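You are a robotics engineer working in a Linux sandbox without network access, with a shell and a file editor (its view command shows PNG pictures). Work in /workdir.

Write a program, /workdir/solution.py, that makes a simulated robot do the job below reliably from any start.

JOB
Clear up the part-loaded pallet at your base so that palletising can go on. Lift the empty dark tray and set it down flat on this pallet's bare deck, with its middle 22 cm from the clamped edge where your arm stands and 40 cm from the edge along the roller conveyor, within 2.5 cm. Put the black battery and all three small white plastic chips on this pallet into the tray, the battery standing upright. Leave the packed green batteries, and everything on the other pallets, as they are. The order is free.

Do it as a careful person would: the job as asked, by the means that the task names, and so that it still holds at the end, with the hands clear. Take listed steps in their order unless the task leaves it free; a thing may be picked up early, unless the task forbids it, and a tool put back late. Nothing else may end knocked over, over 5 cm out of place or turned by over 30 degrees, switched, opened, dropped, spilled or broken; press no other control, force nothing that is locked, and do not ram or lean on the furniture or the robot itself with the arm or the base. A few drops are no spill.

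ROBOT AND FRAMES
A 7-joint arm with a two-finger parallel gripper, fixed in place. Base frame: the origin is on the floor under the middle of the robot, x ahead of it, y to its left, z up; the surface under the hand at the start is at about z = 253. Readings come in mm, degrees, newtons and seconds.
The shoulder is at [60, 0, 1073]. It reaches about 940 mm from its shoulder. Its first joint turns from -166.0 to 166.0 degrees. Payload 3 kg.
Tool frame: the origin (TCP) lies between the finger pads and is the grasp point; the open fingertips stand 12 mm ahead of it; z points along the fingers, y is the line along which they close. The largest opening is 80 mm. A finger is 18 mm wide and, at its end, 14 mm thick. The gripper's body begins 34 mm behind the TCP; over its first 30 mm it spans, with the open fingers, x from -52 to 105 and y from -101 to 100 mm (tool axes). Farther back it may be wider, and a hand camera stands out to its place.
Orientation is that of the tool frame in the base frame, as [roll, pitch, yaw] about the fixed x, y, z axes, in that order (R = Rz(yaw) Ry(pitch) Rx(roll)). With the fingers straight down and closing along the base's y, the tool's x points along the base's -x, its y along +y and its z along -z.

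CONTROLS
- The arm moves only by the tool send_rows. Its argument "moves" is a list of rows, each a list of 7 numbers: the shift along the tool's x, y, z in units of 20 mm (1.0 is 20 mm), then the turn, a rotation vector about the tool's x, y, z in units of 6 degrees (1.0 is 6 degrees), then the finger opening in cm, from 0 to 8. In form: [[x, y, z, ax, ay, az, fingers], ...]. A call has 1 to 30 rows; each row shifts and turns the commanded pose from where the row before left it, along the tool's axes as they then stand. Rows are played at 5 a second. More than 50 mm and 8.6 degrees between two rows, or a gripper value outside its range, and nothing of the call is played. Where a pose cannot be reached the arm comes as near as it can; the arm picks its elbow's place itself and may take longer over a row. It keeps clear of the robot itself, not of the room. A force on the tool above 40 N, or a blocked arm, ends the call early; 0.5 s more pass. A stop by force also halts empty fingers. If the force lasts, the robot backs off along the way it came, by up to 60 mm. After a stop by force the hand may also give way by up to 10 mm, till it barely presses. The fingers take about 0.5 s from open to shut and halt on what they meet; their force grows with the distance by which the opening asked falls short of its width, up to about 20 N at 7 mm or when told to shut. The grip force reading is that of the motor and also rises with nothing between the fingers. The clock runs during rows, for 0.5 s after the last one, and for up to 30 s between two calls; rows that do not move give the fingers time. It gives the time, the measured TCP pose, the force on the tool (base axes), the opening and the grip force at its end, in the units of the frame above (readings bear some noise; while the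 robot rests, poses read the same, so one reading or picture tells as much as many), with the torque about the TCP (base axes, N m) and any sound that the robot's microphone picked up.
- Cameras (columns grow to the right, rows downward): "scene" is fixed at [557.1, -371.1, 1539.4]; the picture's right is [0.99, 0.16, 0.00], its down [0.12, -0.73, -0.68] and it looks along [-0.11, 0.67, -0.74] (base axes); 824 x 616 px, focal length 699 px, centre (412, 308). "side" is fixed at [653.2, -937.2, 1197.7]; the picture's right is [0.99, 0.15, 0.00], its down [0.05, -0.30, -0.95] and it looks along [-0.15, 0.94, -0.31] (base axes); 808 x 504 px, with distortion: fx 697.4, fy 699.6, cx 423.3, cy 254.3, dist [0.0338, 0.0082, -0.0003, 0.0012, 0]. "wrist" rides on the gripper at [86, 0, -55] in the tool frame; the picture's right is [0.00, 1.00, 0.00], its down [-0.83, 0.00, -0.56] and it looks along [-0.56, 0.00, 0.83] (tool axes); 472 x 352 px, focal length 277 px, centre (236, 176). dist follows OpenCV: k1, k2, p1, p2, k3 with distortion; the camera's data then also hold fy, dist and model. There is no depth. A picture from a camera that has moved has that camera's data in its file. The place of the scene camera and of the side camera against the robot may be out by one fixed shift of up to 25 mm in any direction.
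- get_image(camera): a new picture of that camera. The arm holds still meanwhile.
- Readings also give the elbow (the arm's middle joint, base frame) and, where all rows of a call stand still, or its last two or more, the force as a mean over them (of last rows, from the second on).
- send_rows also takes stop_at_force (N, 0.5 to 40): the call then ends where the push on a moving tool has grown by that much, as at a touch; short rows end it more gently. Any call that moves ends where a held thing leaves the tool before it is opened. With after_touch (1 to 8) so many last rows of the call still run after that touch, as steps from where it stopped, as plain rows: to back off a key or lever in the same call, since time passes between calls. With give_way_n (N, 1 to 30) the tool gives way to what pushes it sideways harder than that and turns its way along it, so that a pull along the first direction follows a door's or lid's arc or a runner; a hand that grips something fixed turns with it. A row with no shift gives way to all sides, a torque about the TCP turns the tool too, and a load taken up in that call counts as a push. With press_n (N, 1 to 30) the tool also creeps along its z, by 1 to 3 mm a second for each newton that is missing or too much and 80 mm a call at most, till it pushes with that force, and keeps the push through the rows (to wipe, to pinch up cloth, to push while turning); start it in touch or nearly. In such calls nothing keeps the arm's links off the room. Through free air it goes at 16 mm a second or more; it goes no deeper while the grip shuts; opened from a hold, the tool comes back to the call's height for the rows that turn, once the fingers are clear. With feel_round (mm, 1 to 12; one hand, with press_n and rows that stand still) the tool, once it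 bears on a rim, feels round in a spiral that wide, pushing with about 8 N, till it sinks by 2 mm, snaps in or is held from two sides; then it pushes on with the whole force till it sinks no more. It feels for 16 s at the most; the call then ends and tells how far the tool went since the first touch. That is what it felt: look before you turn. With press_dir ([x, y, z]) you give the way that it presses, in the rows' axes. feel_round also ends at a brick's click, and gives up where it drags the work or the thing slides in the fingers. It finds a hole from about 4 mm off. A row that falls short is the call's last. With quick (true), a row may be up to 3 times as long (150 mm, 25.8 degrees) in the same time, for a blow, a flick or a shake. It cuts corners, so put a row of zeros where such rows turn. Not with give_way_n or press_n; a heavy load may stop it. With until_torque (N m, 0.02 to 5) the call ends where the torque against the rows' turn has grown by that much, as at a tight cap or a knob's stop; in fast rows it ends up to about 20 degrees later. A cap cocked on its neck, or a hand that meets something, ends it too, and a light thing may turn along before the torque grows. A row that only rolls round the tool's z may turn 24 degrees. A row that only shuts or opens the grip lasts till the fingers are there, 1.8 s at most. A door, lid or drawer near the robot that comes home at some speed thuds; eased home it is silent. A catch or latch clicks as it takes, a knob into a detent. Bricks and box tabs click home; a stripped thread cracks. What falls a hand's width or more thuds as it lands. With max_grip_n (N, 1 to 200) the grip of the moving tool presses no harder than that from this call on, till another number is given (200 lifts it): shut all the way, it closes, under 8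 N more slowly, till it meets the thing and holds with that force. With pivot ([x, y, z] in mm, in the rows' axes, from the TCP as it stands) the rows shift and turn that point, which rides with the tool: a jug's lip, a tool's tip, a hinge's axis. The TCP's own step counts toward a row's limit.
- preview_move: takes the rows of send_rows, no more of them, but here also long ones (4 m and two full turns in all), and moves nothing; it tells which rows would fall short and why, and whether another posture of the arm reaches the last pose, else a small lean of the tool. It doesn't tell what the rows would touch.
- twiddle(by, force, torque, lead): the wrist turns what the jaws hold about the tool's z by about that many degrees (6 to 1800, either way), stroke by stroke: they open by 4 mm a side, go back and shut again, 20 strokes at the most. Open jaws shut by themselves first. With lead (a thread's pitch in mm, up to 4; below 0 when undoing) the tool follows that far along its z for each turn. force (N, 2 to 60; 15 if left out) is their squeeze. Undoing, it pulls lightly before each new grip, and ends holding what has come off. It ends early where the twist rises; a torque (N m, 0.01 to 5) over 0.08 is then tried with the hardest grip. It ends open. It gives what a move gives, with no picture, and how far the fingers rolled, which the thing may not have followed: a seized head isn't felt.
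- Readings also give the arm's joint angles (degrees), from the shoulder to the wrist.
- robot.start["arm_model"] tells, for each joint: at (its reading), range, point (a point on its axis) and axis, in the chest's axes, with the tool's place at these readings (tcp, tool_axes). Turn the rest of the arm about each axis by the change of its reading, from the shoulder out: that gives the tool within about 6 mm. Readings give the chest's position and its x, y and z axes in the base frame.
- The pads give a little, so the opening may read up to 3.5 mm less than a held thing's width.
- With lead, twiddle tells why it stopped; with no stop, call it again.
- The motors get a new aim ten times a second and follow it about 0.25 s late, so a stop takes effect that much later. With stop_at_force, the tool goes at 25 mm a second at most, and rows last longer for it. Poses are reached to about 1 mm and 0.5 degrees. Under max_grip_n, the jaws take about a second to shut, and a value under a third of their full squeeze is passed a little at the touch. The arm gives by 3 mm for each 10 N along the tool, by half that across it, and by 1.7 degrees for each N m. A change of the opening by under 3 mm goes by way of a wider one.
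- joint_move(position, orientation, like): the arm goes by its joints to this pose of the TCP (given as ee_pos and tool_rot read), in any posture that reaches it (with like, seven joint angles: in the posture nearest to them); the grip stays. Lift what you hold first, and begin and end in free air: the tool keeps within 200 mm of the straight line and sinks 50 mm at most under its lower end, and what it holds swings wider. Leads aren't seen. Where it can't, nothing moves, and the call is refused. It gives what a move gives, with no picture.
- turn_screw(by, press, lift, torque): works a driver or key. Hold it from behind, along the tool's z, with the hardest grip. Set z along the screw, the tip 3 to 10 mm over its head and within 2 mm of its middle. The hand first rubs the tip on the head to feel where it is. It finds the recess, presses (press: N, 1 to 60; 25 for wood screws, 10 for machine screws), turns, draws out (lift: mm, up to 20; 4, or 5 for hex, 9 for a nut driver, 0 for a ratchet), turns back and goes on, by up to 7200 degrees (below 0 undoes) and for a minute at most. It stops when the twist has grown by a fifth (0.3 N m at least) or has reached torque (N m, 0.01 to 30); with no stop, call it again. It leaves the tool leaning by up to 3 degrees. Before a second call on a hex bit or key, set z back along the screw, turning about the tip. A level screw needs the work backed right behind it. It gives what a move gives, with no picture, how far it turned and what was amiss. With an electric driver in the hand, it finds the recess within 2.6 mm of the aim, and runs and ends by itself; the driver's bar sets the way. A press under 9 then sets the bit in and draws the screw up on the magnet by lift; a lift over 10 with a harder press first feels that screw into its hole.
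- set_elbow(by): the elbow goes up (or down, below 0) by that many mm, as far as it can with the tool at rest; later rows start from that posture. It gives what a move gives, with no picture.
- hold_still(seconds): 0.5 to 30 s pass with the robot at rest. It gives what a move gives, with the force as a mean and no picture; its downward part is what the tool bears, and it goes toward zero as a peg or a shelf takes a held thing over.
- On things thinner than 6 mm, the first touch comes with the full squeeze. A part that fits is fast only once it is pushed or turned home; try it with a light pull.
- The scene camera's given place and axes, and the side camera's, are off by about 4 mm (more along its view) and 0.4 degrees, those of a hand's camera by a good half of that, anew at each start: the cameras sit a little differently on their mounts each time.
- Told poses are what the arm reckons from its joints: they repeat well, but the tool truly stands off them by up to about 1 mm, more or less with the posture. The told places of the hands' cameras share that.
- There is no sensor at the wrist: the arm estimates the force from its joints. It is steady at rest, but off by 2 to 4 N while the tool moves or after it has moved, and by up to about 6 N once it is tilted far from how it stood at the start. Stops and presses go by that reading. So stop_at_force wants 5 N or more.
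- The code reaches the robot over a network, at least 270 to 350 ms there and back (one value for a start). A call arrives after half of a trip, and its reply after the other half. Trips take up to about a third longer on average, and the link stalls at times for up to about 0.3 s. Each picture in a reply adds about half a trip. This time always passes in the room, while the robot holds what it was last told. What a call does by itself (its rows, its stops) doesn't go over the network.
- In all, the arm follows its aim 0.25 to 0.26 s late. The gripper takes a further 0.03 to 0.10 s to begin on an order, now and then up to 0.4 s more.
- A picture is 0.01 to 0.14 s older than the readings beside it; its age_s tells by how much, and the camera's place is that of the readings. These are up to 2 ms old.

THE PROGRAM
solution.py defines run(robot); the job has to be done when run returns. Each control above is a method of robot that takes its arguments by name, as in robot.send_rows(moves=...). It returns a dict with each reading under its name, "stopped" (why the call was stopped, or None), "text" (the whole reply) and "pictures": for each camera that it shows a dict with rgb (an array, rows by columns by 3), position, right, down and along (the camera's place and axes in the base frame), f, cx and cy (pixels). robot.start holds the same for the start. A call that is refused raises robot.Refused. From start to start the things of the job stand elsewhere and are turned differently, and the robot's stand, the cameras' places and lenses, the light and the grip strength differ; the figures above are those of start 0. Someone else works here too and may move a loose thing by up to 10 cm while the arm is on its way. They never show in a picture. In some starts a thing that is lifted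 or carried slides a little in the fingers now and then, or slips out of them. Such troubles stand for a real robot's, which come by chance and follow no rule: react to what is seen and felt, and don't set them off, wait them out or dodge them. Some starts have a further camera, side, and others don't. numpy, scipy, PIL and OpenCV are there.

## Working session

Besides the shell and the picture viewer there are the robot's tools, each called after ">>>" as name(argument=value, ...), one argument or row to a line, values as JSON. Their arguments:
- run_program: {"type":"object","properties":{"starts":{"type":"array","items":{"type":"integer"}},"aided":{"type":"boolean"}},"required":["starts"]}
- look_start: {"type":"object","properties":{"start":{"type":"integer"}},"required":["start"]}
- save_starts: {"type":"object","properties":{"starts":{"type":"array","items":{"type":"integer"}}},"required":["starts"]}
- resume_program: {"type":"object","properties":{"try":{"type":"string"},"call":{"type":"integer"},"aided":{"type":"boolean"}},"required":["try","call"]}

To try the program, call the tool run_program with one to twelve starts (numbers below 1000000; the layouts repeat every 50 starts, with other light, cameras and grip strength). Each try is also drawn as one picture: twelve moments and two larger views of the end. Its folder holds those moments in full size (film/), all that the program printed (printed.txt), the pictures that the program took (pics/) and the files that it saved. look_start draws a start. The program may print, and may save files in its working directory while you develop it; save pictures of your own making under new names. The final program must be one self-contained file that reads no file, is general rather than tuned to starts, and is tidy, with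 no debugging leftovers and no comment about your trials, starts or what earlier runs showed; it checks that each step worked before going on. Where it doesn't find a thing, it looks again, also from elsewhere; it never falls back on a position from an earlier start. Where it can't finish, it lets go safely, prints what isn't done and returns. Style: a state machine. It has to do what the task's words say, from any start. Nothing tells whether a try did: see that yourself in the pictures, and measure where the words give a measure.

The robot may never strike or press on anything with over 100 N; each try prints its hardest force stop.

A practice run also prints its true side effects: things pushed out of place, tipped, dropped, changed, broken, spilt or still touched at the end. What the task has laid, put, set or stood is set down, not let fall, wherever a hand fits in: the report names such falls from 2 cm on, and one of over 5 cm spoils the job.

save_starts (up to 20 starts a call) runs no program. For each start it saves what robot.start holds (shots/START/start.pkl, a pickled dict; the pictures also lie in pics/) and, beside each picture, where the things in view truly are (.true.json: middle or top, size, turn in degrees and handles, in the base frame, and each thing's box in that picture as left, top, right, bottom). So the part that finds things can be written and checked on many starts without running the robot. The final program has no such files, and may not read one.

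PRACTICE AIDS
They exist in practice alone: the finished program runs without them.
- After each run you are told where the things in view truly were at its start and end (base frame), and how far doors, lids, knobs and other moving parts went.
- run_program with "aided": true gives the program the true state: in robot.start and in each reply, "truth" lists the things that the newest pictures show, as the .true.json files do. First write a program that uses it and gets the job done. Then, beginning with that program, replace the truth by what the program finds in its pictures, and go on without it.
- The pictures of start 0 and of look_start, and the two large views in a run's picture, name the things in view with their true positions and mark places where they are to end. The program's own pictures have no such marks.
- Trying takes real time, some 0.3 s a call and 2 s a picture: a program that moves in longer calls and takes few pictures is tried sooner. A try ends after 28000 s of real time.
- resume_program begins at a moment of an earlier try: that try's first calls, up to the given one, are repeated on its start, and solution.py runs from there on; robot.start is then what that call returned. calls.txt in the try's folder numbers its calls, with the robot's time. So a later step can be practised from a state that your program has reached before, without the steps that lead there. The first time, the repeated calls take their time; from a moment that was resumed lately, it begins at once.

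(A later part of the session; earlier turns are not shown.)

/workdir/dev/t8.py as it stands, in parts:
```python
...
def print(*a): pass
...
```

>>> run_program(
  starts=[150,155,156,160,161,165,175,186,187,206,211,222],
)

```text
start 150: the program ran to its end; ended at 452 s after 195 calls; force stops 0; side effects: none; picture: runs/027_start150/film.png
truly, at the start (base frame, mm): dark tray middle [679.0, 537.0, 730.0], turned -45.0 degrees; near left pallet top [441.0, 252.0, 620.0], turned -45.0 degrees; plastic chip middle [274.0, 209.0, 622.0], turned 5.0 degrees; plastic chip middle [614.0, 54.0, 622.0], turned -145.0 degrees; plastic chip middle [104.0, 605.0, 622.0], turned 151.0 degrees; battery middle [277.0, 304.0, 667.0], turned -38.0 degrees
truly, at the end (base frame, mm): dark tray middle [531.0, 208.0, 645.0], turned -45.0 degrees; near left pallet top [441.0, 252.0, 620.0], turned -45.0 degrees; plastic chip middle [588.0, 43.0, 626.0], turned -38.0 degrees; plastic chip middle [619.0, 67.0, 626.0], turned -60.0 degrees; plastic chip middle [377.0, 280.0, 626.0], turned 130.0 degrees; battery middle [535.0, 210.0, 671.0], turned -38.0 degrees
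truly, parts that move: pallet clamp slides from 0 (shut) to 45 (open) mm: -0.2 at the start, -0.2 to -0.2 on the way, -0.2 at the end
GRIP_TRAY: it no longer lies where it was seen
GRIP: the fingers missed it
The tray is in its place and holds the battery and all the chips.

start 155: the program ran to its end; ended at 416 s after 181 calls; force stops 0; side effects: none; picture: runs/027_start155/film.png
truly, at the start (base frame, mm): dark tray middle [643.0, 573.0, 730.0], turned -45.0 degrees; near left pallet top [406.0, 287.0, 620.0], turned -45.0 degrees; plastic chip middle [106.0, 373.0, 622.0], turned -13.0 degrees; plastic chip middle [621.0, -4.0, 622.0], turned 34.0 degrees; plastic chip middle [44.0, 591.0, 622.0], turned 102.0 degrees; battery middle [93.0, 518.0, 667.0], turned 37.0 degrees; light green battery middle [531.0, 519.0, 662.0], turned -45.0 degrees; light green battery middle [449.0, 600.0, 662.0], turned -45.0 degrees
truly, at the end (base frame, mm): dark tray middle [494.0, 239.0, 645.0], turned -45.0 degrees; near left pallet top [406.0, 287.0, 620.0], turned -45.0 degrees; plastic chip middle [321.0, 296.0, 626.0], turned -58.0 degrees; plastic chip middle [550.0, 70.0, 626.0], turned -16.0 degrees; plastic chip middle [349.0, 325.0, 626.0], turned 117.0 degrees; battery middle [494.0, 242.0, 671.0], turned 37.0 degrees
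truly, parts that move: pallet clamp slides from 0 (shut) to 45 (open) mm: -0.2 at the start, -0.2 to -0.2 on the way, -0.2 at the end
LAY_TRAY: the held thing slipped out
CARRY_TRAY: a move was cut short: stopped in row 7: the held thing left the tool; the commanded pose is now the measured one
APPROACH: it no longer lies where it was seen
CARRY: a move was cut short: stopped in row 18: the held thing left the tool; the commanded pose is now the measured one
The tray is in its place and holds the battery and all the chips.

start 156: the program ran to its end; ended at 435 s after 195 calls; force stops 0; side effects: none; picture: runs/027_start156/film.png
truly, at the start (base frame, mm): dark tray middle [679.0, 538.0, 730.0], turned -45.0 degrees; near left pallet top [441.0, 252.0, 620.0], turned -45.0 degrees; plastic chip middle [501.0, 292.0, 622.0], turned -145.0 degrees; plastic chip middle [484.0, 19.0, 622.0], turned -136.0 degrees; plastic chip middle [257.0, 635.0, 622.0], turned -38.0 degrees; battery middle [286.0, 291.0, 667.0], turned 73.0 degrees; pallet clamp middle [500.0, -108.0, 581.0], slid to -0.2 (shut 0.0, open 45.0)
truly, at the end (base frame, mm): dark tray middle [530.0, 207.0, 645.0], turned -45.0 degrees; near left pallet top [441.0, 252.0, 620.0], turned -45.0 degrees; plastic chip middle [417.0, 323.0, 626.0], turned 147.0 degrees; plastic chip middle [588.0, 36.0, 626.0], turned -67.0 degrees; plastic chip middle [391.0, 292.0, 626.0], turned -41.0 degrees; battery middle [532.0, 209.0, 671.0], turned 72.0 degrees
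truly, parts that move: pallet clamp slides from 0 (shut) to 45 (open) mm: -0.2 at the start, -0.2 to -0.2 on the way, -0.2 at the end
GRIP: the fingers missed it
The tray is in its place and holds the battery and all the chips.

start 160: the program ran to its end; ended at 389 s after 166 calls; force stops 0; side effects: none; picture: runs/027_start160/film.png
truly, at the start (base frame, mm): dark tray middle [714.0, 502.0, 730.0], turned -45.0 degrees; near left pallet top [477.0, 216.0, 620.0], turned -45.0 degrees; plastic chip middle [563.0, 308.0, 622.0], turned 135.0 degrees; plastic chip middle [655.0, 131.0, 622.0], turned 165.0 degrees; plastic chip middle [342.0, 498.0, 622.0], turned -134.0 degrees; battery middle [195.0, 291.0, 667.0], turned -100.0 degrees; light green battery middle [602.0, 449.0, 662.0], turned -45.0 degrees; light green battery middle [682.0, 368.0, 662.0], turned -45.0 degrees
truly, at the end (base frame, mm): dark tray middle [565.0, 171.0, 645.0], turned -45.0 degrees; near left pallet top [477.0, 216.0, 620.0], turned -45.0 degrees; plastic chip middle [492.0, 327.0, 626.0], turned -33.0 degrees; plastic chip middle [662.0, 45.0, 626.0], turned 167.0 degrees; plastic chip middle [464.0, 299.0, 626.0], turned 135.0 degrees; battery middle [565.0, 170.0, 671.0], turned -56.0 degrees
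truly, parts that move: pallet clamp slides from 0 (shut) to 45 (open) mm: -0.2 at the start, -0.2 to -0.2 on the way, -0.2 at the end
The tray is in its place and holds the battery and all the chips.

start 161: the program ran to its end; ended at 374 s after 161 calls; force stops 0; side effects: none; picture: runs/027_start161/film.png
truly, at the start (base frame, mm): dark tray middle [785.0, 432.0, 730.0], turned -45.0 degrees; near left pallet top [547.0, 146.0, 620.0], turned -45.0 degrees; plastic chip middle [293.0, 178.0, 622.0], turned 0.0 degrees; plastic chip middle [736.0, 56.0, 622.0], turned 108.0 degrees; plastic chip middle [385.0, 575.0, 622.0], turned 169.0 degrees; battery middle [228.0, 270.0, 667.0], turned -37.0 degrees
truly, at the end (base frame, mm): dark tray middle [637.0, 101.0, 645.0], turned -44.0 degrees; near left pallet top [547.0, 146.0, 620.0], turned -45.0 degrees; plastic chip middle [494.0, 184.0, 626.0], turned -25.0 degrees; plastic chip middle [553.0, 240.0, 626.0], turned 134.0 degrees; plastic chip middle [471.0, 154.0, 626.0], turned 150.0 degrees; battery middle [643.0, 98.0, 671.0], turned -36.0 degrees
truly, parts that move: pallet clamp slides from 0 (shut) to 45 (open) mm: -0.2 at the start, -0.2 to -0.2 on the way, -0.2 at the end
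The tray is in its place and holds the battery and all the chips.

start 165: the program ran to its end; ended at 413 s after 178 calls; force stops 0; side effects: none; picture: runs/027_start165/film.png
truly, at the start (base frame, mm): dark tray middle [714.0, 502.0, 730.0], turned -45.0 degrees; near left pallet top [477.0, 216.0, 620.0], turned -45.0 degrees; plastic chip middle [372.0, 161.0, 622.0], turned -39.0 degrees; plastic chip middle [576.0, 62.0, 622.0], turned 159.0 degrees; plastic chip middle [284.0, 617.0, 622.0], turned 117.0 degrees; battery middle [308.0, 456.0, 667.0], turned -165.0 degrees
truly, at the end (base frame, mm): dark tray middle [561.0, 167.0, 645.0], turned -45.0 degrees; near left pallet top [477.0, 216.0, 620.0], turned -45.0 degrees; plastic chip middle [454.0, 294.0, 626.0], turned -38.0 degrees; plastic chip middle [617.0, -7.0, 626.0], turned 150.0 degrees; plastic chip middle [482.0, 324.0, 626.0], turned 143.0 degrees; battery middle [551.0, 163.0, 671.0], turned -165.0 degrees
truly, parts that move: pallet clamp slides from 0 (shut) to 45 (open) mm: -0.2 at the start, -0.2 to -0.2 on the way, -0.2 at the end
GRIP: the fingers missed it
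The tray is in its place and holds the battery and all the chips.

start 175: the program ran to its end; ended at 375 s after 165 calls; force stops 0; side effects: none; picture: runs/027_start175/film.png
truly, at the start (base frame, mm): dark tray middle [714.0, 573.0, 730.0], turned -45.0 degrees; near left pallet top [477.0, 287.0, 620.0], turned -45.0 degrees; plastic chip middle [503.0, 498.0, 622.0], turned 134.0 degrees; plastic chip middle [725.0, 93.0, 622.0], turned -73.0 degrees; plastic chip middle [56.0, 544.0, 622.0], turned -73.0 degrees; battery middle [334.0, 561.0, 667.0], turned -32.0 degrees; pallet clamp middle [535.0, -73.0, 581.0], slid to -0.2 (shut 0.0, open 45.0)
truly, at the end (base frame, mm): dark tray middle [566.0, 243.0, 645.0], turned -45.0 degrees; near left pallet top [477.0, 287.0, 620.0], turned -45.0 degrees; plastic chip middle [399.0, 297.0, 626.0], turned 125.0 degrees; plastic chip middle [682.0, 129.0, 626.0], turned -52.0 degrees; plastic chip middle [439.0, 342.0, 626.0], turned 155.0 degrees; battery middle [565.0, 244.0, 671.0], turned -31.0 degrees
truly, parts that move: pallet clamp slides from 0 (shut) to 45 (open) mm: -0.2 at the start, -0.2 to -0.2 on the way, -0.2 at the end
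The tray is in its place and holds the battery and all the chips.

start 186: the program ran to its end; ended at 358 s after 151 calls; force stops 0; side effects: none; picture: runs/027_start186/film.png
truly, at the start (base frame, mm): dark tray middle [714.0, 502.0, 730.0], turned -45.0 degrees; near left pallet top [477.0, 216.0, 620.0], turned -45.0 degrees; plastic chip middle [359.0, 574.0, 622.0], turned -159.0 degrees; plastic chip middle [439.0, 42.0, 622.0], turned 154.0 degrees; plastic chip middle [232.0, 375.0, 622.0], turned -41.0 degrees; battery middle [369.0, 267.0, 667.0], turned -140.0 degrees
truly, at the end (base frame, mm): dark tray middle [565.0, 170.0, 645.0], turned -45.0 degrees; near left pallet top [477.0, 216.0, 620.0], turned -45.0 degrees; plastic chip middle [463.0, 301.0, 626.0], turned -67.0 degrees; plastic chip middle [620.0, 4.0, 626.0], turned 139.0 degrees; plastic chip middle [396.0, 226.0, 626.0], turned -42.0 degrees; battery middle [563.0, 169.0, 671.0], turned -141.0 degrees
truly, parts that move: pallet clamp slides from 0 (shut) to 45 (open) mm: -0.2 at the start, -0.2 to -0.2 on the way, -0.2 at the end
The tray is in its place and holds the battery and all the chips.

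start 187: the program ran to its end; ended at 301 s after 129 calls; force stops 0; side effects: none; picture: runs/027_start187/film.png
truly, at the start (base frame, mm): dark tray middle [860.0, -100.0, 730.0], turned -90.0 degrees; near left pallet top [490.0, -134.0, 620.0], turned -90.0 degrees; plastic chip middle [546.0, 75.0, 622.0], turned 43.0 degrees; plastic chip middle [587.0, -281.0, 622.0], turned 50.0 degrees; plastic chip middle [557.0, 348.0, 622.0], turned -170.0 degrees; battery middle [345.0, 124.0, 667.0], turned 90.0 degrees; pallet clamp middle [277.0, -430.0, 581.0], slid to -0.2 (shut 0.0, open 45.0)
truly, at the end (base frame, mm): dark tray middle [521.0, -228.0, 645.0], turned -90.0 degrees; near left pallet top [490.0, -134.0, 620.0], turned -90.0 degrees; plastic chip middle [540.0, -70.0, 626.0], turned 66.0 degrees; plastic chip middle [561.0, -391.0, 626.0], turned 72.0 degrees; plastic chip middle [481.0, -69.0, 626.0], turned -106.0 degrees; battery middle [521.0, -227.0, 671.0], turned 90.0 degrees
truly, parts that move: pallet clamp slides from 0 (shut) to 45 (open) mm: -0.2 at the start, -0.2 to -0.2 on the way, -0.2 at the end
The tray is in its place and holds the battery and all the chips.

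start 206: the program ran to its end; ended at 392 s after 178 calls; force stops 0; side effects: none; picture: runs/027_start206/film.png
truly, at the start (base frame, mm): dark tray middle [679.0, 537.0, 730.0], turned -45.0 degrees; near left pallet top [441.0, 252.0, 620.0], turned -45.0 degrees; plastic chip middle [501.0, 292.0, 622.0], turned -145.0 degrees; plastic chip middle [484.0, 19.0, 622.0], turned -136.0 degrees; plastic chip middle [257.0, 635.0, 622.0], turned -38.0 degrees; battery middle [286.0, 291.0, 667.0], turned 73.0 degrees; light green battery middle [647.0, 403.0, 662.0], turned -45.0 degrees; light green battery middle [566.0, 484.0, 662.0], turned -45.0 degrees; light green battery middle [728.0, 322.0, 662.0], turned -45.0 degrees
truly, at the end (base frame, mm): dark tray middle [532.0, 207.0, 645.0], turned -45.0 degrees; near left pallet top [441.0, 252.0, 620.0], turned -45.0 degrees; plastic chip middle [479.0, 376.0, 626.0], turned -55.0 degrees; plastic chip middle [591.0, 37.0, 626.0], turned 158.0 degrees; plastic chip middle [420.0, 318.0, 626.0], turned -56.0 degrees; battery middle [536.0, 208.0, 671.0], turned 71.0 degrees
truly, parts that move: pallet clamp slides from 0 (shut) to 45 (open) mm: -0.2 at the start, -0.2 to -0.2 on the way, -0.2 at the end
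The tray is in its place and holds the battery and all the chips.

start 211: the program ran to its end; ended at 388 s after 169 calls; force stops 0; side effects: none; picture: runs/027_start211/film.png
truly, at the start (base frame, mm): dark tray middle [785.0, 431.0, 730.0], turned -45.0 degrees; near left pallet top [547.0, 146.0, 620.0], turned -45.0 degrees; plastic chip middle [293.0, 178.0, 622.0], turned 0.0 degrees; plastic chip middle [736.0, 56.0, 622.0], turned 108.0 degrees; plastic chip middle [385.0, 575.0, 622.0], turned 169.0 degrees; battery middle [228.0, 270.0, 667.0], turned -37.0 degrees; pallet clamp middle [606.0, -214.0, 581.0], slid to -0.2 (shut 0.0, open 45.0)
truly, at the end (base frame, mm): dark tray middle [641.0, 100.0, 645.0], turned -45.0 degrees; near left pallet top [547.0, 146.0, 620.0], turned -45.0 degrees; plastic chip middle [499.0, 185.0, 626.0], turned -22.0 degrees; plastic chip middle [714.0, -59.0, 626.0], turned 129.0 degrees; plastic chip middle [469.0, 160.0, 626.0], turned 143.0 degrees; battery middle [639.0, 101.0, 671.0], turned -36.0 degrees
truly, parts that move: pallet clamp slides from 0 (shut) to 45 (open) mm: -0.2 at the start, -0.2 to -0.2 on the way, -0.2 at the end
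GRIP: the fingers missed it
The tray is in its place and holds the battery and all the chips.

start 222: the program ran to its end; ended at 468 s after 199 calls; force stops 0; side effects: none; picture: runs/027_start222/film.png
truly, at the start (base frame, mm): dark tray middle [860.0, -150.0, 730.0], turned -90.0 degrees; near left pallet top [490.0, -184.0, 620.0], turned -90.0 degrees; plastic chip middle [457.0, -110.0, 622.0], turned 3.0 degrees; plastic chip middle [414.0, -382.0, 622.0], turned 65.0 degrees; plastic chip middle [388.0, 225.0, 622.0], turned -168.0 degrees; battery middle [429.0, -5.0, 667.0], turned -34.0 degrees; pallet clamp middle [277.0, -480.0, 581.0], slid to -0.2 (shut 0.0, open 45.0)
truly, at the end (base frame, mm): dark tray middle [517.0, -279.0, 645.0], turned -90.0 degrees; near left pallet top [490.0, -184.0, 620.0], turned -90.0 degrees; plastic chip middle [573.0, -119.0, 626.0], turned -77.0 degrees; plastic chip middle [436.0, -438.0, 626.0], turned 92.0 degrees; plastic chip middle [434.0, -120.0, 626.0], turned -98.0 degrees; battery middle [517.0, -278.0, 671.0], turned -34.0 degrees
truly, parts that move: pallet clamp slides from 0 (shut) to 45 (open) mm: -0.2 at the start, -0.2 to -0.2 on the way, -0.2 at the end
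CARRY: a move was cut short: stopped in row 1: the held thing left the tool; the commanded pose is now the measured one
CARRY: a move was cut short: stopped in row 14: the held thing left the tool; the commanded pose is now the measured one
The tray is in its place and holds the battery and all the chips.
```

View /workdir/runs/027_start150/film.png

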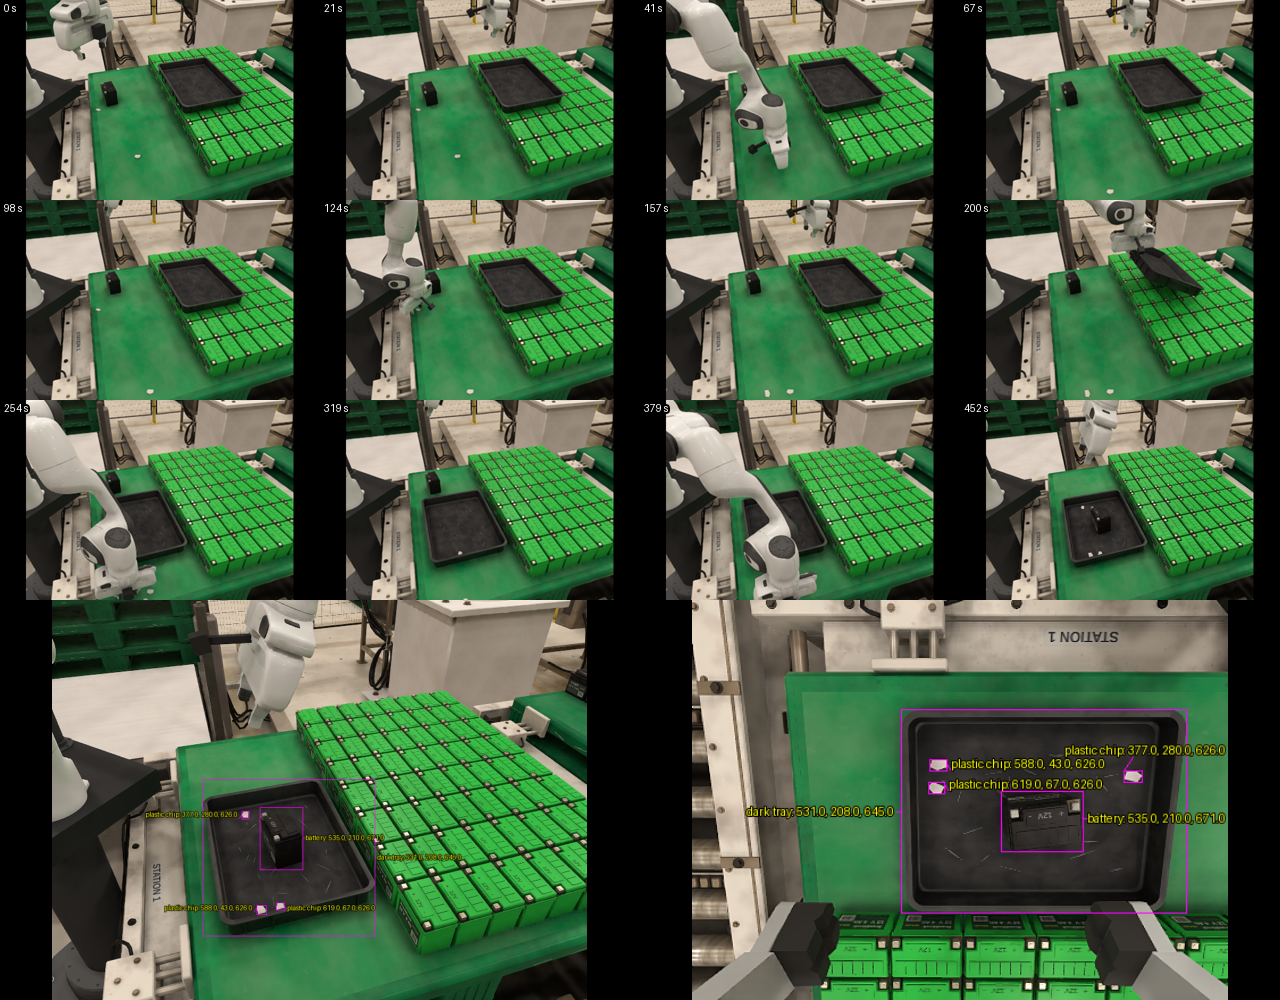

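```bash
cd /workdir && awk '{printf "%s:%s:%s ", $1,$2,substr($4,1,4)}' runs/027_start150/calls.txt | cut -c1-1800; ls runs/027_start150/pics | grep png | tr '\n' ' '
```

```text
1:0.2:get_ 2:0.8:get_ 3:4.8:send 4:5.2:get_ 5:9.3:send 6:9.7:get_ 7:11.3:send 8:11.6:get_ 9:14.3:send 10:14.6:get_ 11:17.4:send 12:17.8:get_ 13:21.2:send 14:21.6:get_ 15:24.8:prev 16:28.9:send 17:29.2:get_ 18:30.7:send 19:34.1:send 20:36.9:send 21:40.6:send 22:41.9:send 23:45.1:send 24:46.9:send 25:48.8:send 26:50.4:send 27:54.1:send 28:54.4:get_ 29:57.0:send 30:57.4:get_ 31:60.2:send 32:60.6:get_ 33:64.0:send 34:64.3:get_ 35:67.0:prev 36:71.1:send 37:71.4:get_ 38:72.7:send 39:77.2:send 40:79.0:send 41:81.3:send 42:83.9:send 43:89.8:send 44:91.7:send 45:93.3:send 46:97.8:send 47:98.1:get_ 48:100.8:send 49:101.1:get_ 50:103.9:send 51:104.3:get_ 52:107.7:send 53:108.0:get_ 54:110.7:prev 55:116.4:send 56:116.7:get_ 57:118.1:send 58:121.5:send 59:124.1:send 60:127.5:send 61:128.8:send 62:135.7:send 63:137.5:send 64:139.2:send 65:141.0:send 66:142.6:send 67:147.3:send 68:147.6:get_ 69:150.4:send 70:150.8:get_ 71:153.4:send 72:153.8:get_ 73:157.2:send 74:157.6:get_ 75:163.6:send 76:163.9:get_ 77:165.1:send 78:169.2:send 79:169.5:get_ 80:172.1:send 81:172.5:get_ 82:175.1:send 83:175.4:get_ 84:178.8:send 85:179.1:get_ 86:184.9:send 87:185.3:get_ 88:187.1:send 89:190.3:send 90:192.6:send 91:195.0:send 92:197.5:send 93:200.5:send 94:201.9:send 95:207.8:send 96:214.6:send 97:220.7:send 98:222.3:send 99:225.1:send 100:227.2:send 101:231.6:send 102:231.9:get_ 103:234.6:send 104:234.9:get_ 105:237.6:send 106:237.9:get_ 107:240.9:prev 108:246.3:send 109:246.7:get_ 110:248.2:send 111:251.6:send 112:254.3:send 113:258.3:send 114:261.5:send 115:265.6:send 116:265.9:get_ 117:268.6:send 118:268.9:get_ 119:271.7:send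 120:272.1:get_ 121:275.0:prev 122:280.4:send 123:280.8:get_ 124:282.3:send 125:285.8:send 126:288.6:send 127:292.1:send 128:293.6:send 129:297.6:send 130:299.4:send 131:301.3:s
000_scene.png 000_side.png 000_wrist.png 001_scene.png 002_wrist.png 004_wrist.png 007_wrist.png 009_wrist.png 011_wrist.png 014_wrist.png 017_wrist.png 021_wrist.png 036_wrist.png 038_wrist.png 041_wrist.png 043_wrist.png 047_wrist.png 061_wrist.png 063_wrist.png 066_wrist.png 068_wrist.png 072_wrist.png 088_wrist.png 090_wrist.png 092_wrist.png 095_wrist.png 097_wrist.png 101_wrist.png 103_wrist.png 105_wrist.png 108_wrist.png 110_wrist.png 129_wrist.png 131_wrist.png 133_wrist.png 137_wrist.png 145_wrist.png 148_wrist.png 150_wrist.png 153_wrist.png 166_wrist.png 168_wrist.png 171_wrist.png 176_wrist.png 187_wrist.png 189_wrist.png 192_wrist.png 195_wrist.png 207_wrist.png 210_wrist.png 212_wrist.png 216_wrist.png 229_wrist.png 232_wrist.png 234_wrist.png 
```

>>> run_program(
  starts=[38,39,40,41,42,43,44,45,46,47,48,49],
)

```text
start 38: the program ran to its end; ended at 378 s after 158 calls; force stops 0; side effects: none; picture: runs/028_start38/film.png
truly, at the start (base frame, mm): dark tray middle [714.0, 573.0, 730.0], turned -45.0 degrees; near left pallet top [477.0, 287.0, 620.0], turned -45.0 degrees; plastic chip middle [191.0, 561.0, 622.0], turned 178.0 degrees; plastic chip middle [617.0, 167.0, 622.0], turned -85.0 degrees; plastic chip middle [189.0, 685.0, 622.0], turned 77.0 degrees; battery middle [257.0, 505.0, 667.0], turned -48.0 degrees; light green battery middle [601.0, 519.0, 662.0], turned -45.0 degrees; light green battery middle [520.0, 600.0, 662.0], turned -45.0 degrees
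truly, at the end (base frame, mm): dark tray middle [567.0, 244.0, 645.0], turned -45.0 degrees; near left pallet top [477.0, 287.0, 620.0], turned -45.0 degrees; plastic chip middle [486.0, 386.0, 626.0], turned 163.0 degrees; plastic chip middle [671.0, 117.0, 626.0], turned -61.0 degrees; plastic chip middle [430.0, 328.0, 626.0], turned 124.0 degrees; battery middle [572.0, 247.0, 671.0], turned -49.0 degrees
truly, parts that move: pallet clamp slides from 0 (shut) to 45 (open) mm: -0.2 at the start, -0.2 to -0.2 on the way, -0.2 at the end
CARRY_TRAY: a move was cut short: stopped in row 8: the held thing left the tool; the commanded pose is now the measured one
CARRY: a move was cut short: stopped in row 19: the held thing left the tool; the commanded pose is now the measured one
The tray is in its place and holds the battery and all the chips.

start 39: the program ran to its end; ended at 404 s after 179 calls; force stops 1, the hardest at 40 N; side effects: none; picture: runs/028_start39/film.png
truly, at the start (base frame, mm): dark tray middle [714.0, 573.0, 730.0], turned -45.0 degrees; near left pallet top [477.0, 287.0, 620.0], turned -45.0 degrees; plastic chip middle [535.0, 439.0, 622.0], turned 110.0 degrees; plastic chip middle [583.0, 158.0, 622.0], turned 82.0 degrees; plastic chip middle [297.0, 610.0, 622.0], turned 119.0 degrees; battery middle [170.0, 397.0, 667.0], turned 150.0 degrees
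truly, at the end (base frame, mm): dark tray middle [562.0, 240.0, 645.0], turned -45.0 degrees; near left pallet top [477.0, 287.0, 620.0], turned -45.0 degrees; plastic chip middle [473.0, 384.0, 626.0], turned 144.0 degrees; plastic chip middle [647.0, 98.0, 626.0], turned 131.0 degrees; plastic chip middle [407.0, 306.0, 626.0], turned 114.0 degrees; battery middle [560.0, 241.0, 671.0], turned 151.0 degrees
truly, parts that move: pallet clamp slides from 0 (shut) to 45 (open) mm: -0.2 at the start, -0.2 to -0.2 on the way, -0.2 at the end
CARRY: it did not come up with the hand
RECOVER: the held thing slipped out
The tray is in its place and holds the battery and all the chips.

start 40: the program ran to its end; ended at 370 s after 161 calls; force stops 0; side effects: none; picture: runs/028_start40/film.png
truly, at the start (base frame, mm): dark tray middle [714.0, 573.0, 730.0], turned -45.0 degrees; near left pallet top [477.0, 287.0, 620.0], turned -45.0 degrees; plastic chip middle [239.0, 301.0, 622.0], turned 135.0 degrees; plastic chip middle [655.0, 177.0, 622.0], turned -9.0 degrees; plastic chip middle [358.0, 503.0, 622.0], turned -135.0 degrees; battery middle [223.0, 571.0, 667.0], turned 163.0 degrees
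truly, at the end (base frame, mm): dark tray middle [563.0, 241.0, 645.0], turned -45.0 degrees; near left pallet top [477.0, 287.0, 620.0], turned -45.0 degrees; plastic chip middle [389.0, 298.0, 626.0], turned 147.0 degrees; plastic chip middle [675.0, 129.0, 626.0], turned -21.0 degrees; plastic chip middle [504.0, 412.0, 626.0], turned 156.0 degrees; battery middle [557.0, 243.0, 671.0], turned 162.0 degrees
truly, parts that move: pallet clamp slides from 0 (shut) to 45 (open) mm: -0.2 at the start, -0.2 to -0.2 on the way, -0.2 at the end
CARRY: a move was cut short: stopped in row 9: the held thing left the tool; the commanded pose is now the measured one
CARRY_TRAY: a move was cut short: stopped in row 8: the held thing left the tool; the commanded pose is now the measured one
The tray is in its place and holds the battery and all the chips.

start 41: the program ran to its end; ended at 384 s after 166 calls; force stops 0; side effects: none; picture: runs/028_start41/film.png
truly, at the start (base frame, mm): dark tray middle [860.0, -150.0, 730.0], turned -90.0 degrees; near left pallet top [490.0, -184.0, 620.0], turned -90.0 degrees; plastic chip middle [532.0, -129.0, 622.0], turned -78.0 degrees; plastic chip middle [508.0, -466.0, 622.0], turned 97.0 degrees; plastic chip middle [541.0, 224.0, 622.0], turned -157.0 degrees; battery middle [434.0, -23.0, 667.0], turned -69.0 degrees
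truly, at the end (base frame, mm): dark tray middle [516.0, -280.0, 645.0], turned -90.0 degrees; near left pallet top [490.0, -184.0, 620.0], turned -90.0 degrees; plastic chip middle [590.0, -117.0, 626.0], turned -78.0 degrees; plastic chip middle [474.0, -435.0, 626.0], turned 97.0 degrees; plastic chip middle [451.0, -114.0, 626.0], turned -91.0 degrees; battery middle [511.0, -276.0, 671.0], turned -69.0 degrees
truly, parts that move: pallet clamp slides from 0 (shut) to 45 (open) mm: -0.2 at the start, -0.2 to -0.2 on the way, -0.2 at the end
The tray is in its place and holds the battery and all the chips.

start 42: the program ran to its end; ended at 371 s after 166 calls; force stops 1, the hardest at 40 N; side effects: none; picture: runs/028_start42/film.png
truly, at the start (base frame, mm): dark tray middle [860.0, -200.0, 730.0], turned -90.0 degrees; near left pallet top [490.0, -234.0, 620.0], turned -90.0 degrees; plastic chip middle [427.0, -132.0, 622.0], turned -159.0 degrees; plastic chip middle [432.0, -330.0, 622.0], turned -163.0 degrees; plastic chip middle [508.0, 198.0, 622.0], turned 127.0 degrees; battery middle [353.0, 104.0, 667.0], turned -91.0 degrees
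truly, at the end (base frame, mm): dark tray middle [516.0, -327.0, 645.0], turned -90.0 degrees; near left pallet top [490.0, -234.0, 620.0], turned -90.0 degrees; plastic chip middle [571.0, -164.0, 626.0], turned -88.0 degrees; plastic chip middle [492.0, -164.0, 626.0], turned -106.0 degrees; plastic chip middle [432.0, -160.0, 626.0], turned 105.0 degrees; battery middle [513.0, -322.0, 671.0], turned -90.0 degrees
truly, parts that move: pallet clamp slides from 0 (shut) to 45 (open) mm: -0.2 at the start, -0.2 to -0.2 on the way, -0.2 at the end
CARRY: a move was cut short: stopped in row 6: the force on the tool passed its limit at 40 N (the readings are from after the stop); the commanded pose is now the measured one
The tray is in its place and holds the battery and all the chips.

start 43: the program ran to its end; ended at 290 s after 127 calls; force stops 0; side effects: none; picture: runs/028_start43/film.png
truly, at the start (base frame, mm): dark tray middle [910.0, -200.0, 730.0], turned -90.0 degrees; near left pallet top [540.0, -234.0, 620.0], turned -90.0 degrees; plastic chip middle [650.0, 105.0, 622.0], turned 65.0 degrees; plastic chip middle [553.0, -564.0, 622.0], turned -175.0 degrees; plastic chip middle [612.0, 103.0, 622.0], turned -158.0 degrees; battery middle [449.0, 36.0, 667.0], turned -1.0 degrees
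truly, at the end (base frame, mm): dark tray middle [570.0, -331.0, 645.0], turned -90.0 degrees; near left pallet top [540.0, -234.0, 620.0], turned -90.0 degrees; plastic chip middle [552.0, -173.0, 626.0], turned 97.0 degrees; plastic chip middle [632.0, -173.0, 626.0], turned -106.0 degrees; plastic chip middle [591.0, -172.0, 626.0], turned -88.0 degrees; battery middle [574.0, -332.0, 671.0], turned -1.0 degrees
truly, parts that move: pallet clamp slides from 0 (shut) to 45 (open) mm: -0.2 at the start, -0.2 to -0.2 on the way, -0.2 at the end
The tray is in its place and holds the battery and all the chips.

start 44: the program ran to its end; ended at 337 s after 148 calls; force stops 0; side effects: none; picture: runs/028_start44/film.png
truly, at the start (base frame, mm): dark tray middle [860.0, -150.0, 730.0], turned -90.0 degrees; near left pallet top [490.0, -184.0, 620.0], turned -90.0 degrees; plastic chip middle [506.0, -78.0, 622.0], turned -111.0 degrees; plastic chip middle [370.0, -334.0, 622.0], turned 117.0 degrees; plastic chip middle [446.0, 256.0, 622.0], turned -155.0 degrees; battery middle [633.0, 91.0, 667.0], turned 92.0 degrees
truly, at the end (base frame, mm): dark tray middle [520.0, -279.0, 645.0], turned -90.0 degrees; near left pallet top [490.0, -184.0, 620.0], turned -90.0 degrees; plastic chip middle [478.0, -120.0, 626.0], turned -92.0 degrees; plastic chip middle [440.0, -438.0, 626.0], turned 117.0 degrees; plastic chip middle [438.0, -119.0, 626.0], turned -88.0 degrees; battery middle [520.0, -280.0, 671.0], turned 93.0 degrees
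truly, parts that move: pallet clamp slides from 0 (shut) to 45 (open) mm: -0.2 at the start, -0.2 to -0.2 on the way, -0.2 at the end
The tray is in its place and holds the battery and all the chips.

start 45: the program ran to its end; ended at 331 s after 144 calls; force stops 0; side effects: none; picture: runs/028_start45/film.png
truly, at the start (base frame, mm): dark tray middle [860.0, -100.0, 730.0], turned -90.0 degrees; near left pallet top [490.0, -134.0, 620.0], turned -90.0 degrees; plastic chip middle [438.0, 294.0, 622.0], turned -100.0 degrees; plastic chip middle [521.0, -187.0, 622.0], turned 16.0 degrees; plastic chip middle [508.0, 343.0, 622.0], turned -53.0 degrees; battery middle [581.0, 88.0, 667.0], turned 101.0 degrees
truly, at the end (base frame, mm): dark tray middle [518.0, -227.0, 645.0], turned -90.0 degrees; near left pallet top [490.0, -134.0, 620.0], turned -90.0 degrees; plastic chip middle [434.0, -65.0, 626.0], turned -97.0 degrees; plastic chip middle [558.0, -382.0, 626.0], turned 83.0 degrees; plastic chip middle [555.0, -65.0, 626.0], turned -73.0 degrees; battery middle [515.0, -223.0, 671.0], turned 102.0 degrees
truly, parts that move: pallet clamp slides from 0 (shut) to 45 (open) mm: -0.2 at the start, -0.2 to -0.2 on the way, -0.2 at the end
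GRIP: the fingers missed it
The tray is in its place and holds the battery and all the chips.

start 46: the program ran to its end; ended at 380 s after 162 calls; force stops 0; side effects: none; picture: runs/028_start46/film.png
truly, at the start (base frame, mm): dark tray middle [714.0, 502.0, 730.0], turned -45.0 degrees; near left pallet top [477.0, 216.0, 620.0], turned -45.0 degrees; plastic chip middle [476.0, 265.0, 622.0], turned -25.0 degrees; plastic chip middle [480.0, 173.0, 622.0], turned 12.0 degrees; plastic chip middle [268.0, 531.0, 622.0], turned 117.0 degrees; battery middle [111.0, 450.0, 667.0], turned 136.0 degrees
truly, at the end (base frame, mm): dark tray middle [562.0, 170.0, 645.0], turned -45.0 degrees; near left pallet top [477.0, 216.0, 620.0], turned -45.0 degrees; plastic chip middle [448.0, 282.0, 626.0], turned -30.0 degrees; plastic chip middle [392.0, 225.0, 626.0], turned -16.0 degrees; plastic chip middle [492.0, 325.0, 626.0], turned 118.0 degrees; battery middle [560.0, 171.0, 671.0], turned 137.0 degrees
truly, parts that move: pallet clamp slides from 0 (shut) to 45 (open) mm: -0.2 at the start, -0.2 to -0.2 on the way, -0.2 at the end
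APPROACH: it no longer lies where it was seen
The tray is in its place and holds the battery and all the chips.

start 47: the program ran to its end; ended at 334 s after 142 calls; force stops 0; side effects: none; picture: runs/028_start47/film.png
truly, at the start (base frame, mm): dark tray middle [749.0, 538.0, 730.0], turned -45.0 degrees; near left pallet top [512.0, 252.0, 620.0], turned -45.0 degrees; plastic chip middle [164.0, 487.0, 622.0], turned -179.0 degrees; plastic chip middle [609.0, 169.0, 622.0], turned 93.0 degrees; plastic chip middle [186.0, 515.0, 622.0], turned -134.0 degrees; battery middle [450.0, 526.0, 667.0], turned 128.0 degrees
truly, at the end (base frame, mm): dark tray middle [602.0, 207.0, 645.0], turned -45.0 degrees; near left pallet top [512.0, 252.0, 620.0], turned -45.0 degrees; plastic chip middle [531.0, 363.0, 626.0], turned 148.0 degrees; plastic chip middle [689.0, 66.0, 626.0], turned 125.0 degrees; plastic chip middle [504.0, 335.0, 626.0], turned 165.0 degrees; battery middle [601.0, 212.0, 671.0], turned 129.0 degrees
truly, parts that move: pallet clamp slides from 0 (shut) to 45 (open) mm: -0.2 at the start, -0.2 to -0.2 on the way, -0.2 at the end
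The tray is in its place and holds the battery and all the chips.

start 48: the program ran to its end; ended at 474 s after 193 calls; force stops 0; side effects: none; picture: runs/028_start48/film.png
truly, at the start (base frame, mm): dark tray middle [714.0, 502.0, 730.0], turned -45.0 degrees; near left pallet top [477.0, 216.0, 620.0], turned -45.0 degrees; plastic chip middle [257.0, 301.0, 622.0], turned 39.0 degrees; plastic chip middle [361.0, 161.0, 622.0], turned 160.0 degrees; plastic chip middle [266.0, 660.0, 622.0], turned -173.0 degrees; battery middle [392.0, 270.0, 667.0], turned -38.0 degrees
truly, at the end (base frame, mm): dark tray middle [562.0, 170.0, 645.0], turned -45.0 degrees; near left pallet top [477.0, 216.0, 620.0], turned -45.0 degrees; plastic chip middle [387.0, 228.0, 626.0], turned -38.0 degrees; plastic chip middle [414.0, 257.0, 626.0], turned -47.0 degrees; plastic chip middle [474.0, 312.0, 626.0], turned 161.0 degrees; battery middle [557.0, 173.0, 671.0], turned -39.0 degrees
truly, parts that move: pallet clamp slides from 0 (shut) to 45 (open) mm: -0.2 at the start, -0.2 to -0.2 on the way, -0.2 at the end
CARRY: a move was cut short: stopped in row 3: the held thing left the tool; the commanded pose is now the measured one
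RECOVER: the held thing slipped out
GRIP: the fingers missed it
The tray is in its place and holds the battery and all the chips.

start 49: the program ran to its end; ended at 450 s after 192 calls; force stops 0; side effects: none; picture: runs/028_start49/film.png
truly, at the start (base frame, mm): dark tray middle [679.0, 538.0, 730.0], turned -45.0 degrees; near left pallet top [441.0, 252.0, 620.0], turned -45.0 degrees; plastic chip middle [315.0, 556.0, 622.0], turned -66.0 degrees; plastic chip middle [550.0, 198.0, 622.0], turned 179.0 degrees; plastic chip middle [274.0, 615.0, 622.0], turned -50.0 degrees; battery middle [205.0, 397.0, 667.0], turned 20.0 degrees
truly, at the end (base frame, mm): dark tray middle [529.0, 206.0, 645.0], turned -45.0 degrees; near left pallet top [441.0, 252.0, 620.0], turned -45.0 degrees; plastic chip middle [459.0, 359.0, 626.0], turned -40.0 degrees; plastic chip middle [644.0, 94.0, 626.0], turned 159.0 degrees; plastic chip middle [415.0, 320.0, 626.0], turned 157.0 degrees; battery middle [523.0, 207.0, 671.0], turned 19.0 degrees
truly, parts that move: pallet clamp slides from 0 (shut) to 45 (open) mm: -0.2 at the start, -0.2 to -0.2 on the way, -0.2 at the end
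LAY_TRAY: the held thing slipped out
CARRY_TRAY: the tray did not come up with the hand
CARRY: a move was cut short: stopped in row 17: the held thing left the tool; the commanded pose is now the measured one
The tray is in its place and holds the battery and all the chips.
```

```bash
cd /workdir && cmp solution.py runs/028_start49/solution.py && echo same-file && cp solution.py dev/final_v2.py && python3 - <<'E'
import numpy as np
D={38:((477,287),-45,(567,244),(572,247),[(486,386),(671,117),(430,328)]),
39:((477,287),-45,(562,240),(560,241),[(473,384),(647,98),(407,306)]),
40:((477,287),-45,(563,241),(557,243),[(389,298),(675,129),(504,412)]),
41:((490,-184),-90,(516,-280),(511,-276),[(590,-117),(474,-435),(451,-114)]),
42:((490,-234),-90,(516,-327),(513,-322),[(571,-164),(492,-164),(432,-160)]),
43:((540,-234),-90,(570,-331),(574,-332),[(552,-173),(632,-173),(591,-172)]),
44:((490,-184),-90,(520,-279),(520,-280),[(478,-120),(440,-438),(438,-119)]),
45:((490,-134),-90,(518,-227),(515,-223),[(434,-65),(558,-382),(555,-65)]),
46:((477,216),-45,(562,170),(560,171),[(448,282),(392,225),(492,325)]),
47:((512,252),-45,(602,207),(601,212),[(531,363),(689,66),(504,335)]),
48:((477,216),-45,(562,170),(557,173),[(387,228),(414,257),(474,312)]),
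49:((441,252),-45,(529,206),(523,207),[(459,359),(644,94),(415,320)])}
for s,(p,y,t,b,cs) in D.items():
    a=np.radians(y+90); R=np.array([[np.cos(a),-np.sin(a)],[np.sin(a),np.cos(a)]])
    g=np.array(p)+R@[30,-96]
    loc=np.abs((np.array([b,*cs])-t)@R).max(0)
    print(s,'tray off goal %.1f mm'%np.linalg.norm(g-t),'farthest content across/along',loc.round(), 'of 155/208')
E
ls runs/028_start42/film; python3 - <<'E'
from PIL import Image
W=Image.new('RGB',(4*400,3*300))
for i,s in enumerate(range(38,50)):
    im=Image.open(f'/workdir/runs/028_start{s}/film.png'); W.paste(im.crop((690,600,1230,1000)).resize((400,296)),((i%4)*400,(i//4)*300))
W.save('/workdir/dev/ends.png')
E
```

```text
same-file
38 tray off goal 3.8 mm farthest content across/along [ 43. 163.] of 155/208
39 tray off goal 4.1 mm farthest content across/along [ 63. 165.] of 155/208
40 tray off goal 3.2 mm farthest content across/along [ 83. 163.] of 155/208
41 tray off goal 4.0 mm farthest content across/along [ 74. 166.] of 155/208
42 tray off goal 5.0 mm farthest content across/along [ 84. 167.] of 155/208
43 tray off goal 1.0 mm farthest content across/along [ 62. 159.] of 155/208
44 tray off goal 1.0 mm farthest content across/along [ 82. 160.] of 155/208
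45 tray off goal 3.6 mm farthest content across/along [ 84. 162.] of 155/208
46 tray off goal 4.1 mm farthest content across/along [ 81. 160.] of 155/208
47 tray off goal 1.9 mm farthest content across/along [ 60. 161.] of 155/208
48 tray off goal 4.1 mm farthest content across/along [ 83. 166.] of 155/208
49 tray off goal 1.3 mm farthest content across/along [ 59. 161.] of 155/208
00_0s.png
01_19s.png
02_38s.png
03_62s.png
04_81s.png
05_109s.png
06_129s.png
07_169s.png
08_201s.png
09_253s.png
10_304s.png
11_371s.png
```

View /workdir/runs/028_start42/film.png

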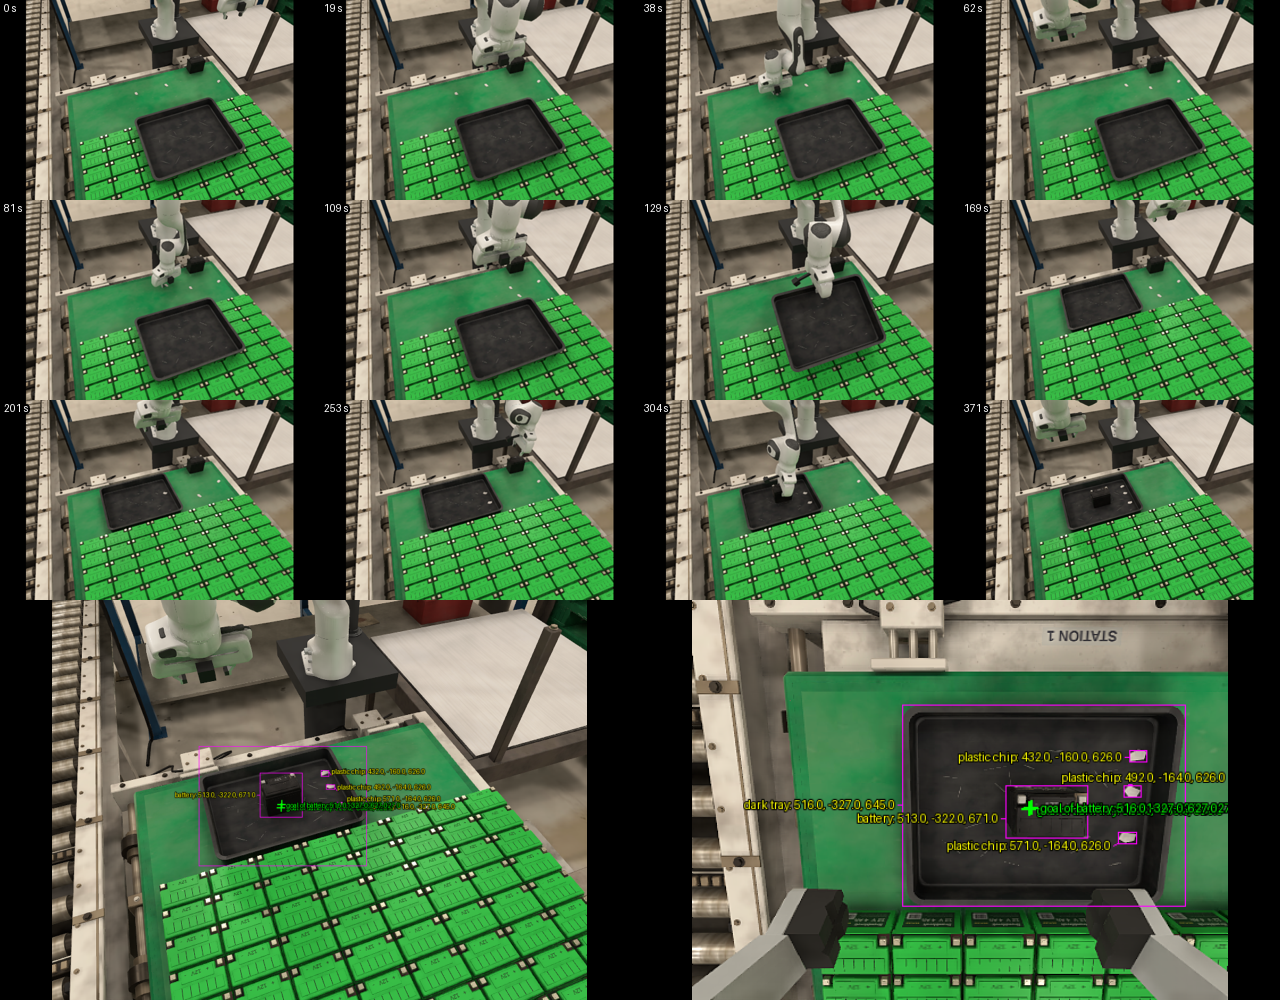

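```bash
cd /workdir && awk '$2>235 && $2<310 {printf "%s:%s:%s ", $1,$2,substr($4,1,5)}' runs/028_start42/calls.txt; echo; echo 39; awk '{printf "%s:%s:%s ", $1,$2,substr($4,1,1)}' runs/028_start39/calls.txt
```

```text
107:238.4:send_ 108:238.7:get_i 109:241.3:send_ 110:241.6:get_i 111:245.0:send_ 112:245.3:get_i 113:247.9:previ 114:253.1:send_ 115:254.5:set_e 116:254.8:get_i 117:256.1:send_ 118:260.3:send_ 119:262.2:send_ 120:264.3:send_ 121:265.6:send_ 122:267.5:send_ 123:269.5:send_ 124:273.3:send_ 125:273.7:get_i 126:276.5:send_ 127:276.8:get_i 128:279.5:send_ 129:279.9:get_i 130:282.5:previ 131:286.9:send_ 132:287.2:get_i 133:288.5:send_ 134:292.9:send_ 135:294.8:send_ 136:296.9:send_ 137:303.8:send_ 138:305.0:send_ 139:309.8:send_ 
39
1:0.2:g 2:0.7:g 3:4.0:s 4:4.3:g 5:8.3:s 6:8.7:g 7:10.3:s 8:10.6:g 9:13.2:s 10:13.5:g 11:16.1:s 12:16.5:g 13:19.9:s 14:20.2:g 15:23.4:p 16:26.2:s 17:26.5:g 18:28.5:s 19:32.0:s 20:35.8:s 21:39.2:s 22:40.9:s 23:44.5:s 24:44.9:g 25:47.6:s 26:47.9:g 27:50.5:s 28:50.9:g 29:54.3:s 30:54.6:g 31:58.2:p 32:62.5:s 33:62.8:g 34:64.3:s 35:67.7:s 36:70.8:s 37:73.0:s 38:74.5:s 39:76.5:s 40:79.5:s 41:83.9:s 42:84.2:g 43:87.0:s 44:87.3:g 45:89.9:s 46:90.2:g 47:93.5:s 48:93.8:g 49:97.8:p 50:104.1:s 51:104.4:g 52:105.9:s 53:109.4:s 54:112.4:s 55:115.8:s 56:117.2:s 57:120.4:s 58:122.2:s 59:124.0:s 60:125.6:s 61:128.9:s 62:129.3:g 63:131.9:s 64:132.2:g 65:135.0:s 66:135.3:g 67:138.6:s 68:138.9:g 69:141.8:p 70:145.6:s 71:145.9:g 72:147.4:s 73:150.8:s 74:153.7:s 75:157.2:s 76:158.4:s 77:162.7:s 78:164.3:s 79:166.2:s 80:167.8:s 81:171.9:s 82:172.3:g 83:175.1:s 84:175.4:g 85:178.1:s 86:178.4:g 87:181.8:s 88:182.2:g 89:188.7:s 90:189.0:g 91:190.9:s 92:194.4:s 93:196.4:s 94:198.9:s 95:201.2:s 96:202.3:s 97:209.0:s 98:215.9:s 99:217.9:s 100:219.8:s 101:222.6:s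 102:224.7:s 103:229.1:s 104:229.5:g 105:232.0:s 106:232.3:g 107:235.1:s 108:235.4:g 109:238.4:p 110:243.6:s 111:243.9:g 112:245.5:s 113:249.0:s 114:252.0:s 115:255.4:s 116:256.9:s 117:260.3:s 118:262.2:s 119:264.0:s 120:265.6:s 121:269.8:s 122:270.2:g 123:272.8:s 124:273.1:g 125:275.9:s 126:276.2:g 127:279.3:p 128:282.5:s 129:282.9:g 130:284.4:s 131:287.8:s 132:290.7:s 133:293.9:s 134:295.5:s 135:299.2:s 136:300.8:s 137:302.6:s 138:304.4:s 139:308.9:s 140:309.2:g 141:311.8:s 142:312.2:g 143:315.5:s 144:315.9:g 145:318.6:p 146:323.8:s 147:324.1:g 148:325.3:s 149:329.9:s 150:331.7:s 151:333.9:s 152:340.9:s 153:346.6:s 154:348.4:s 155:350.1:s 156:354.8:s 157:355.1:g 158:357.7:s 159:358.0:g 160:360.8:s 161:361.1:g 162:365.3:p 163:368.5:s 164:369.0:g 165:370.4:s 166:374.1:s 167:377.0:s 168:380.6:s 169:381.9:s 170:387.6:s 171:389.2:s 172:391.2:s 173:392.8:s 174:396.6:s 175:397.0:g 176:399.8:s 177:400.2:g 178:403.5:s 179:403.8:g 
```

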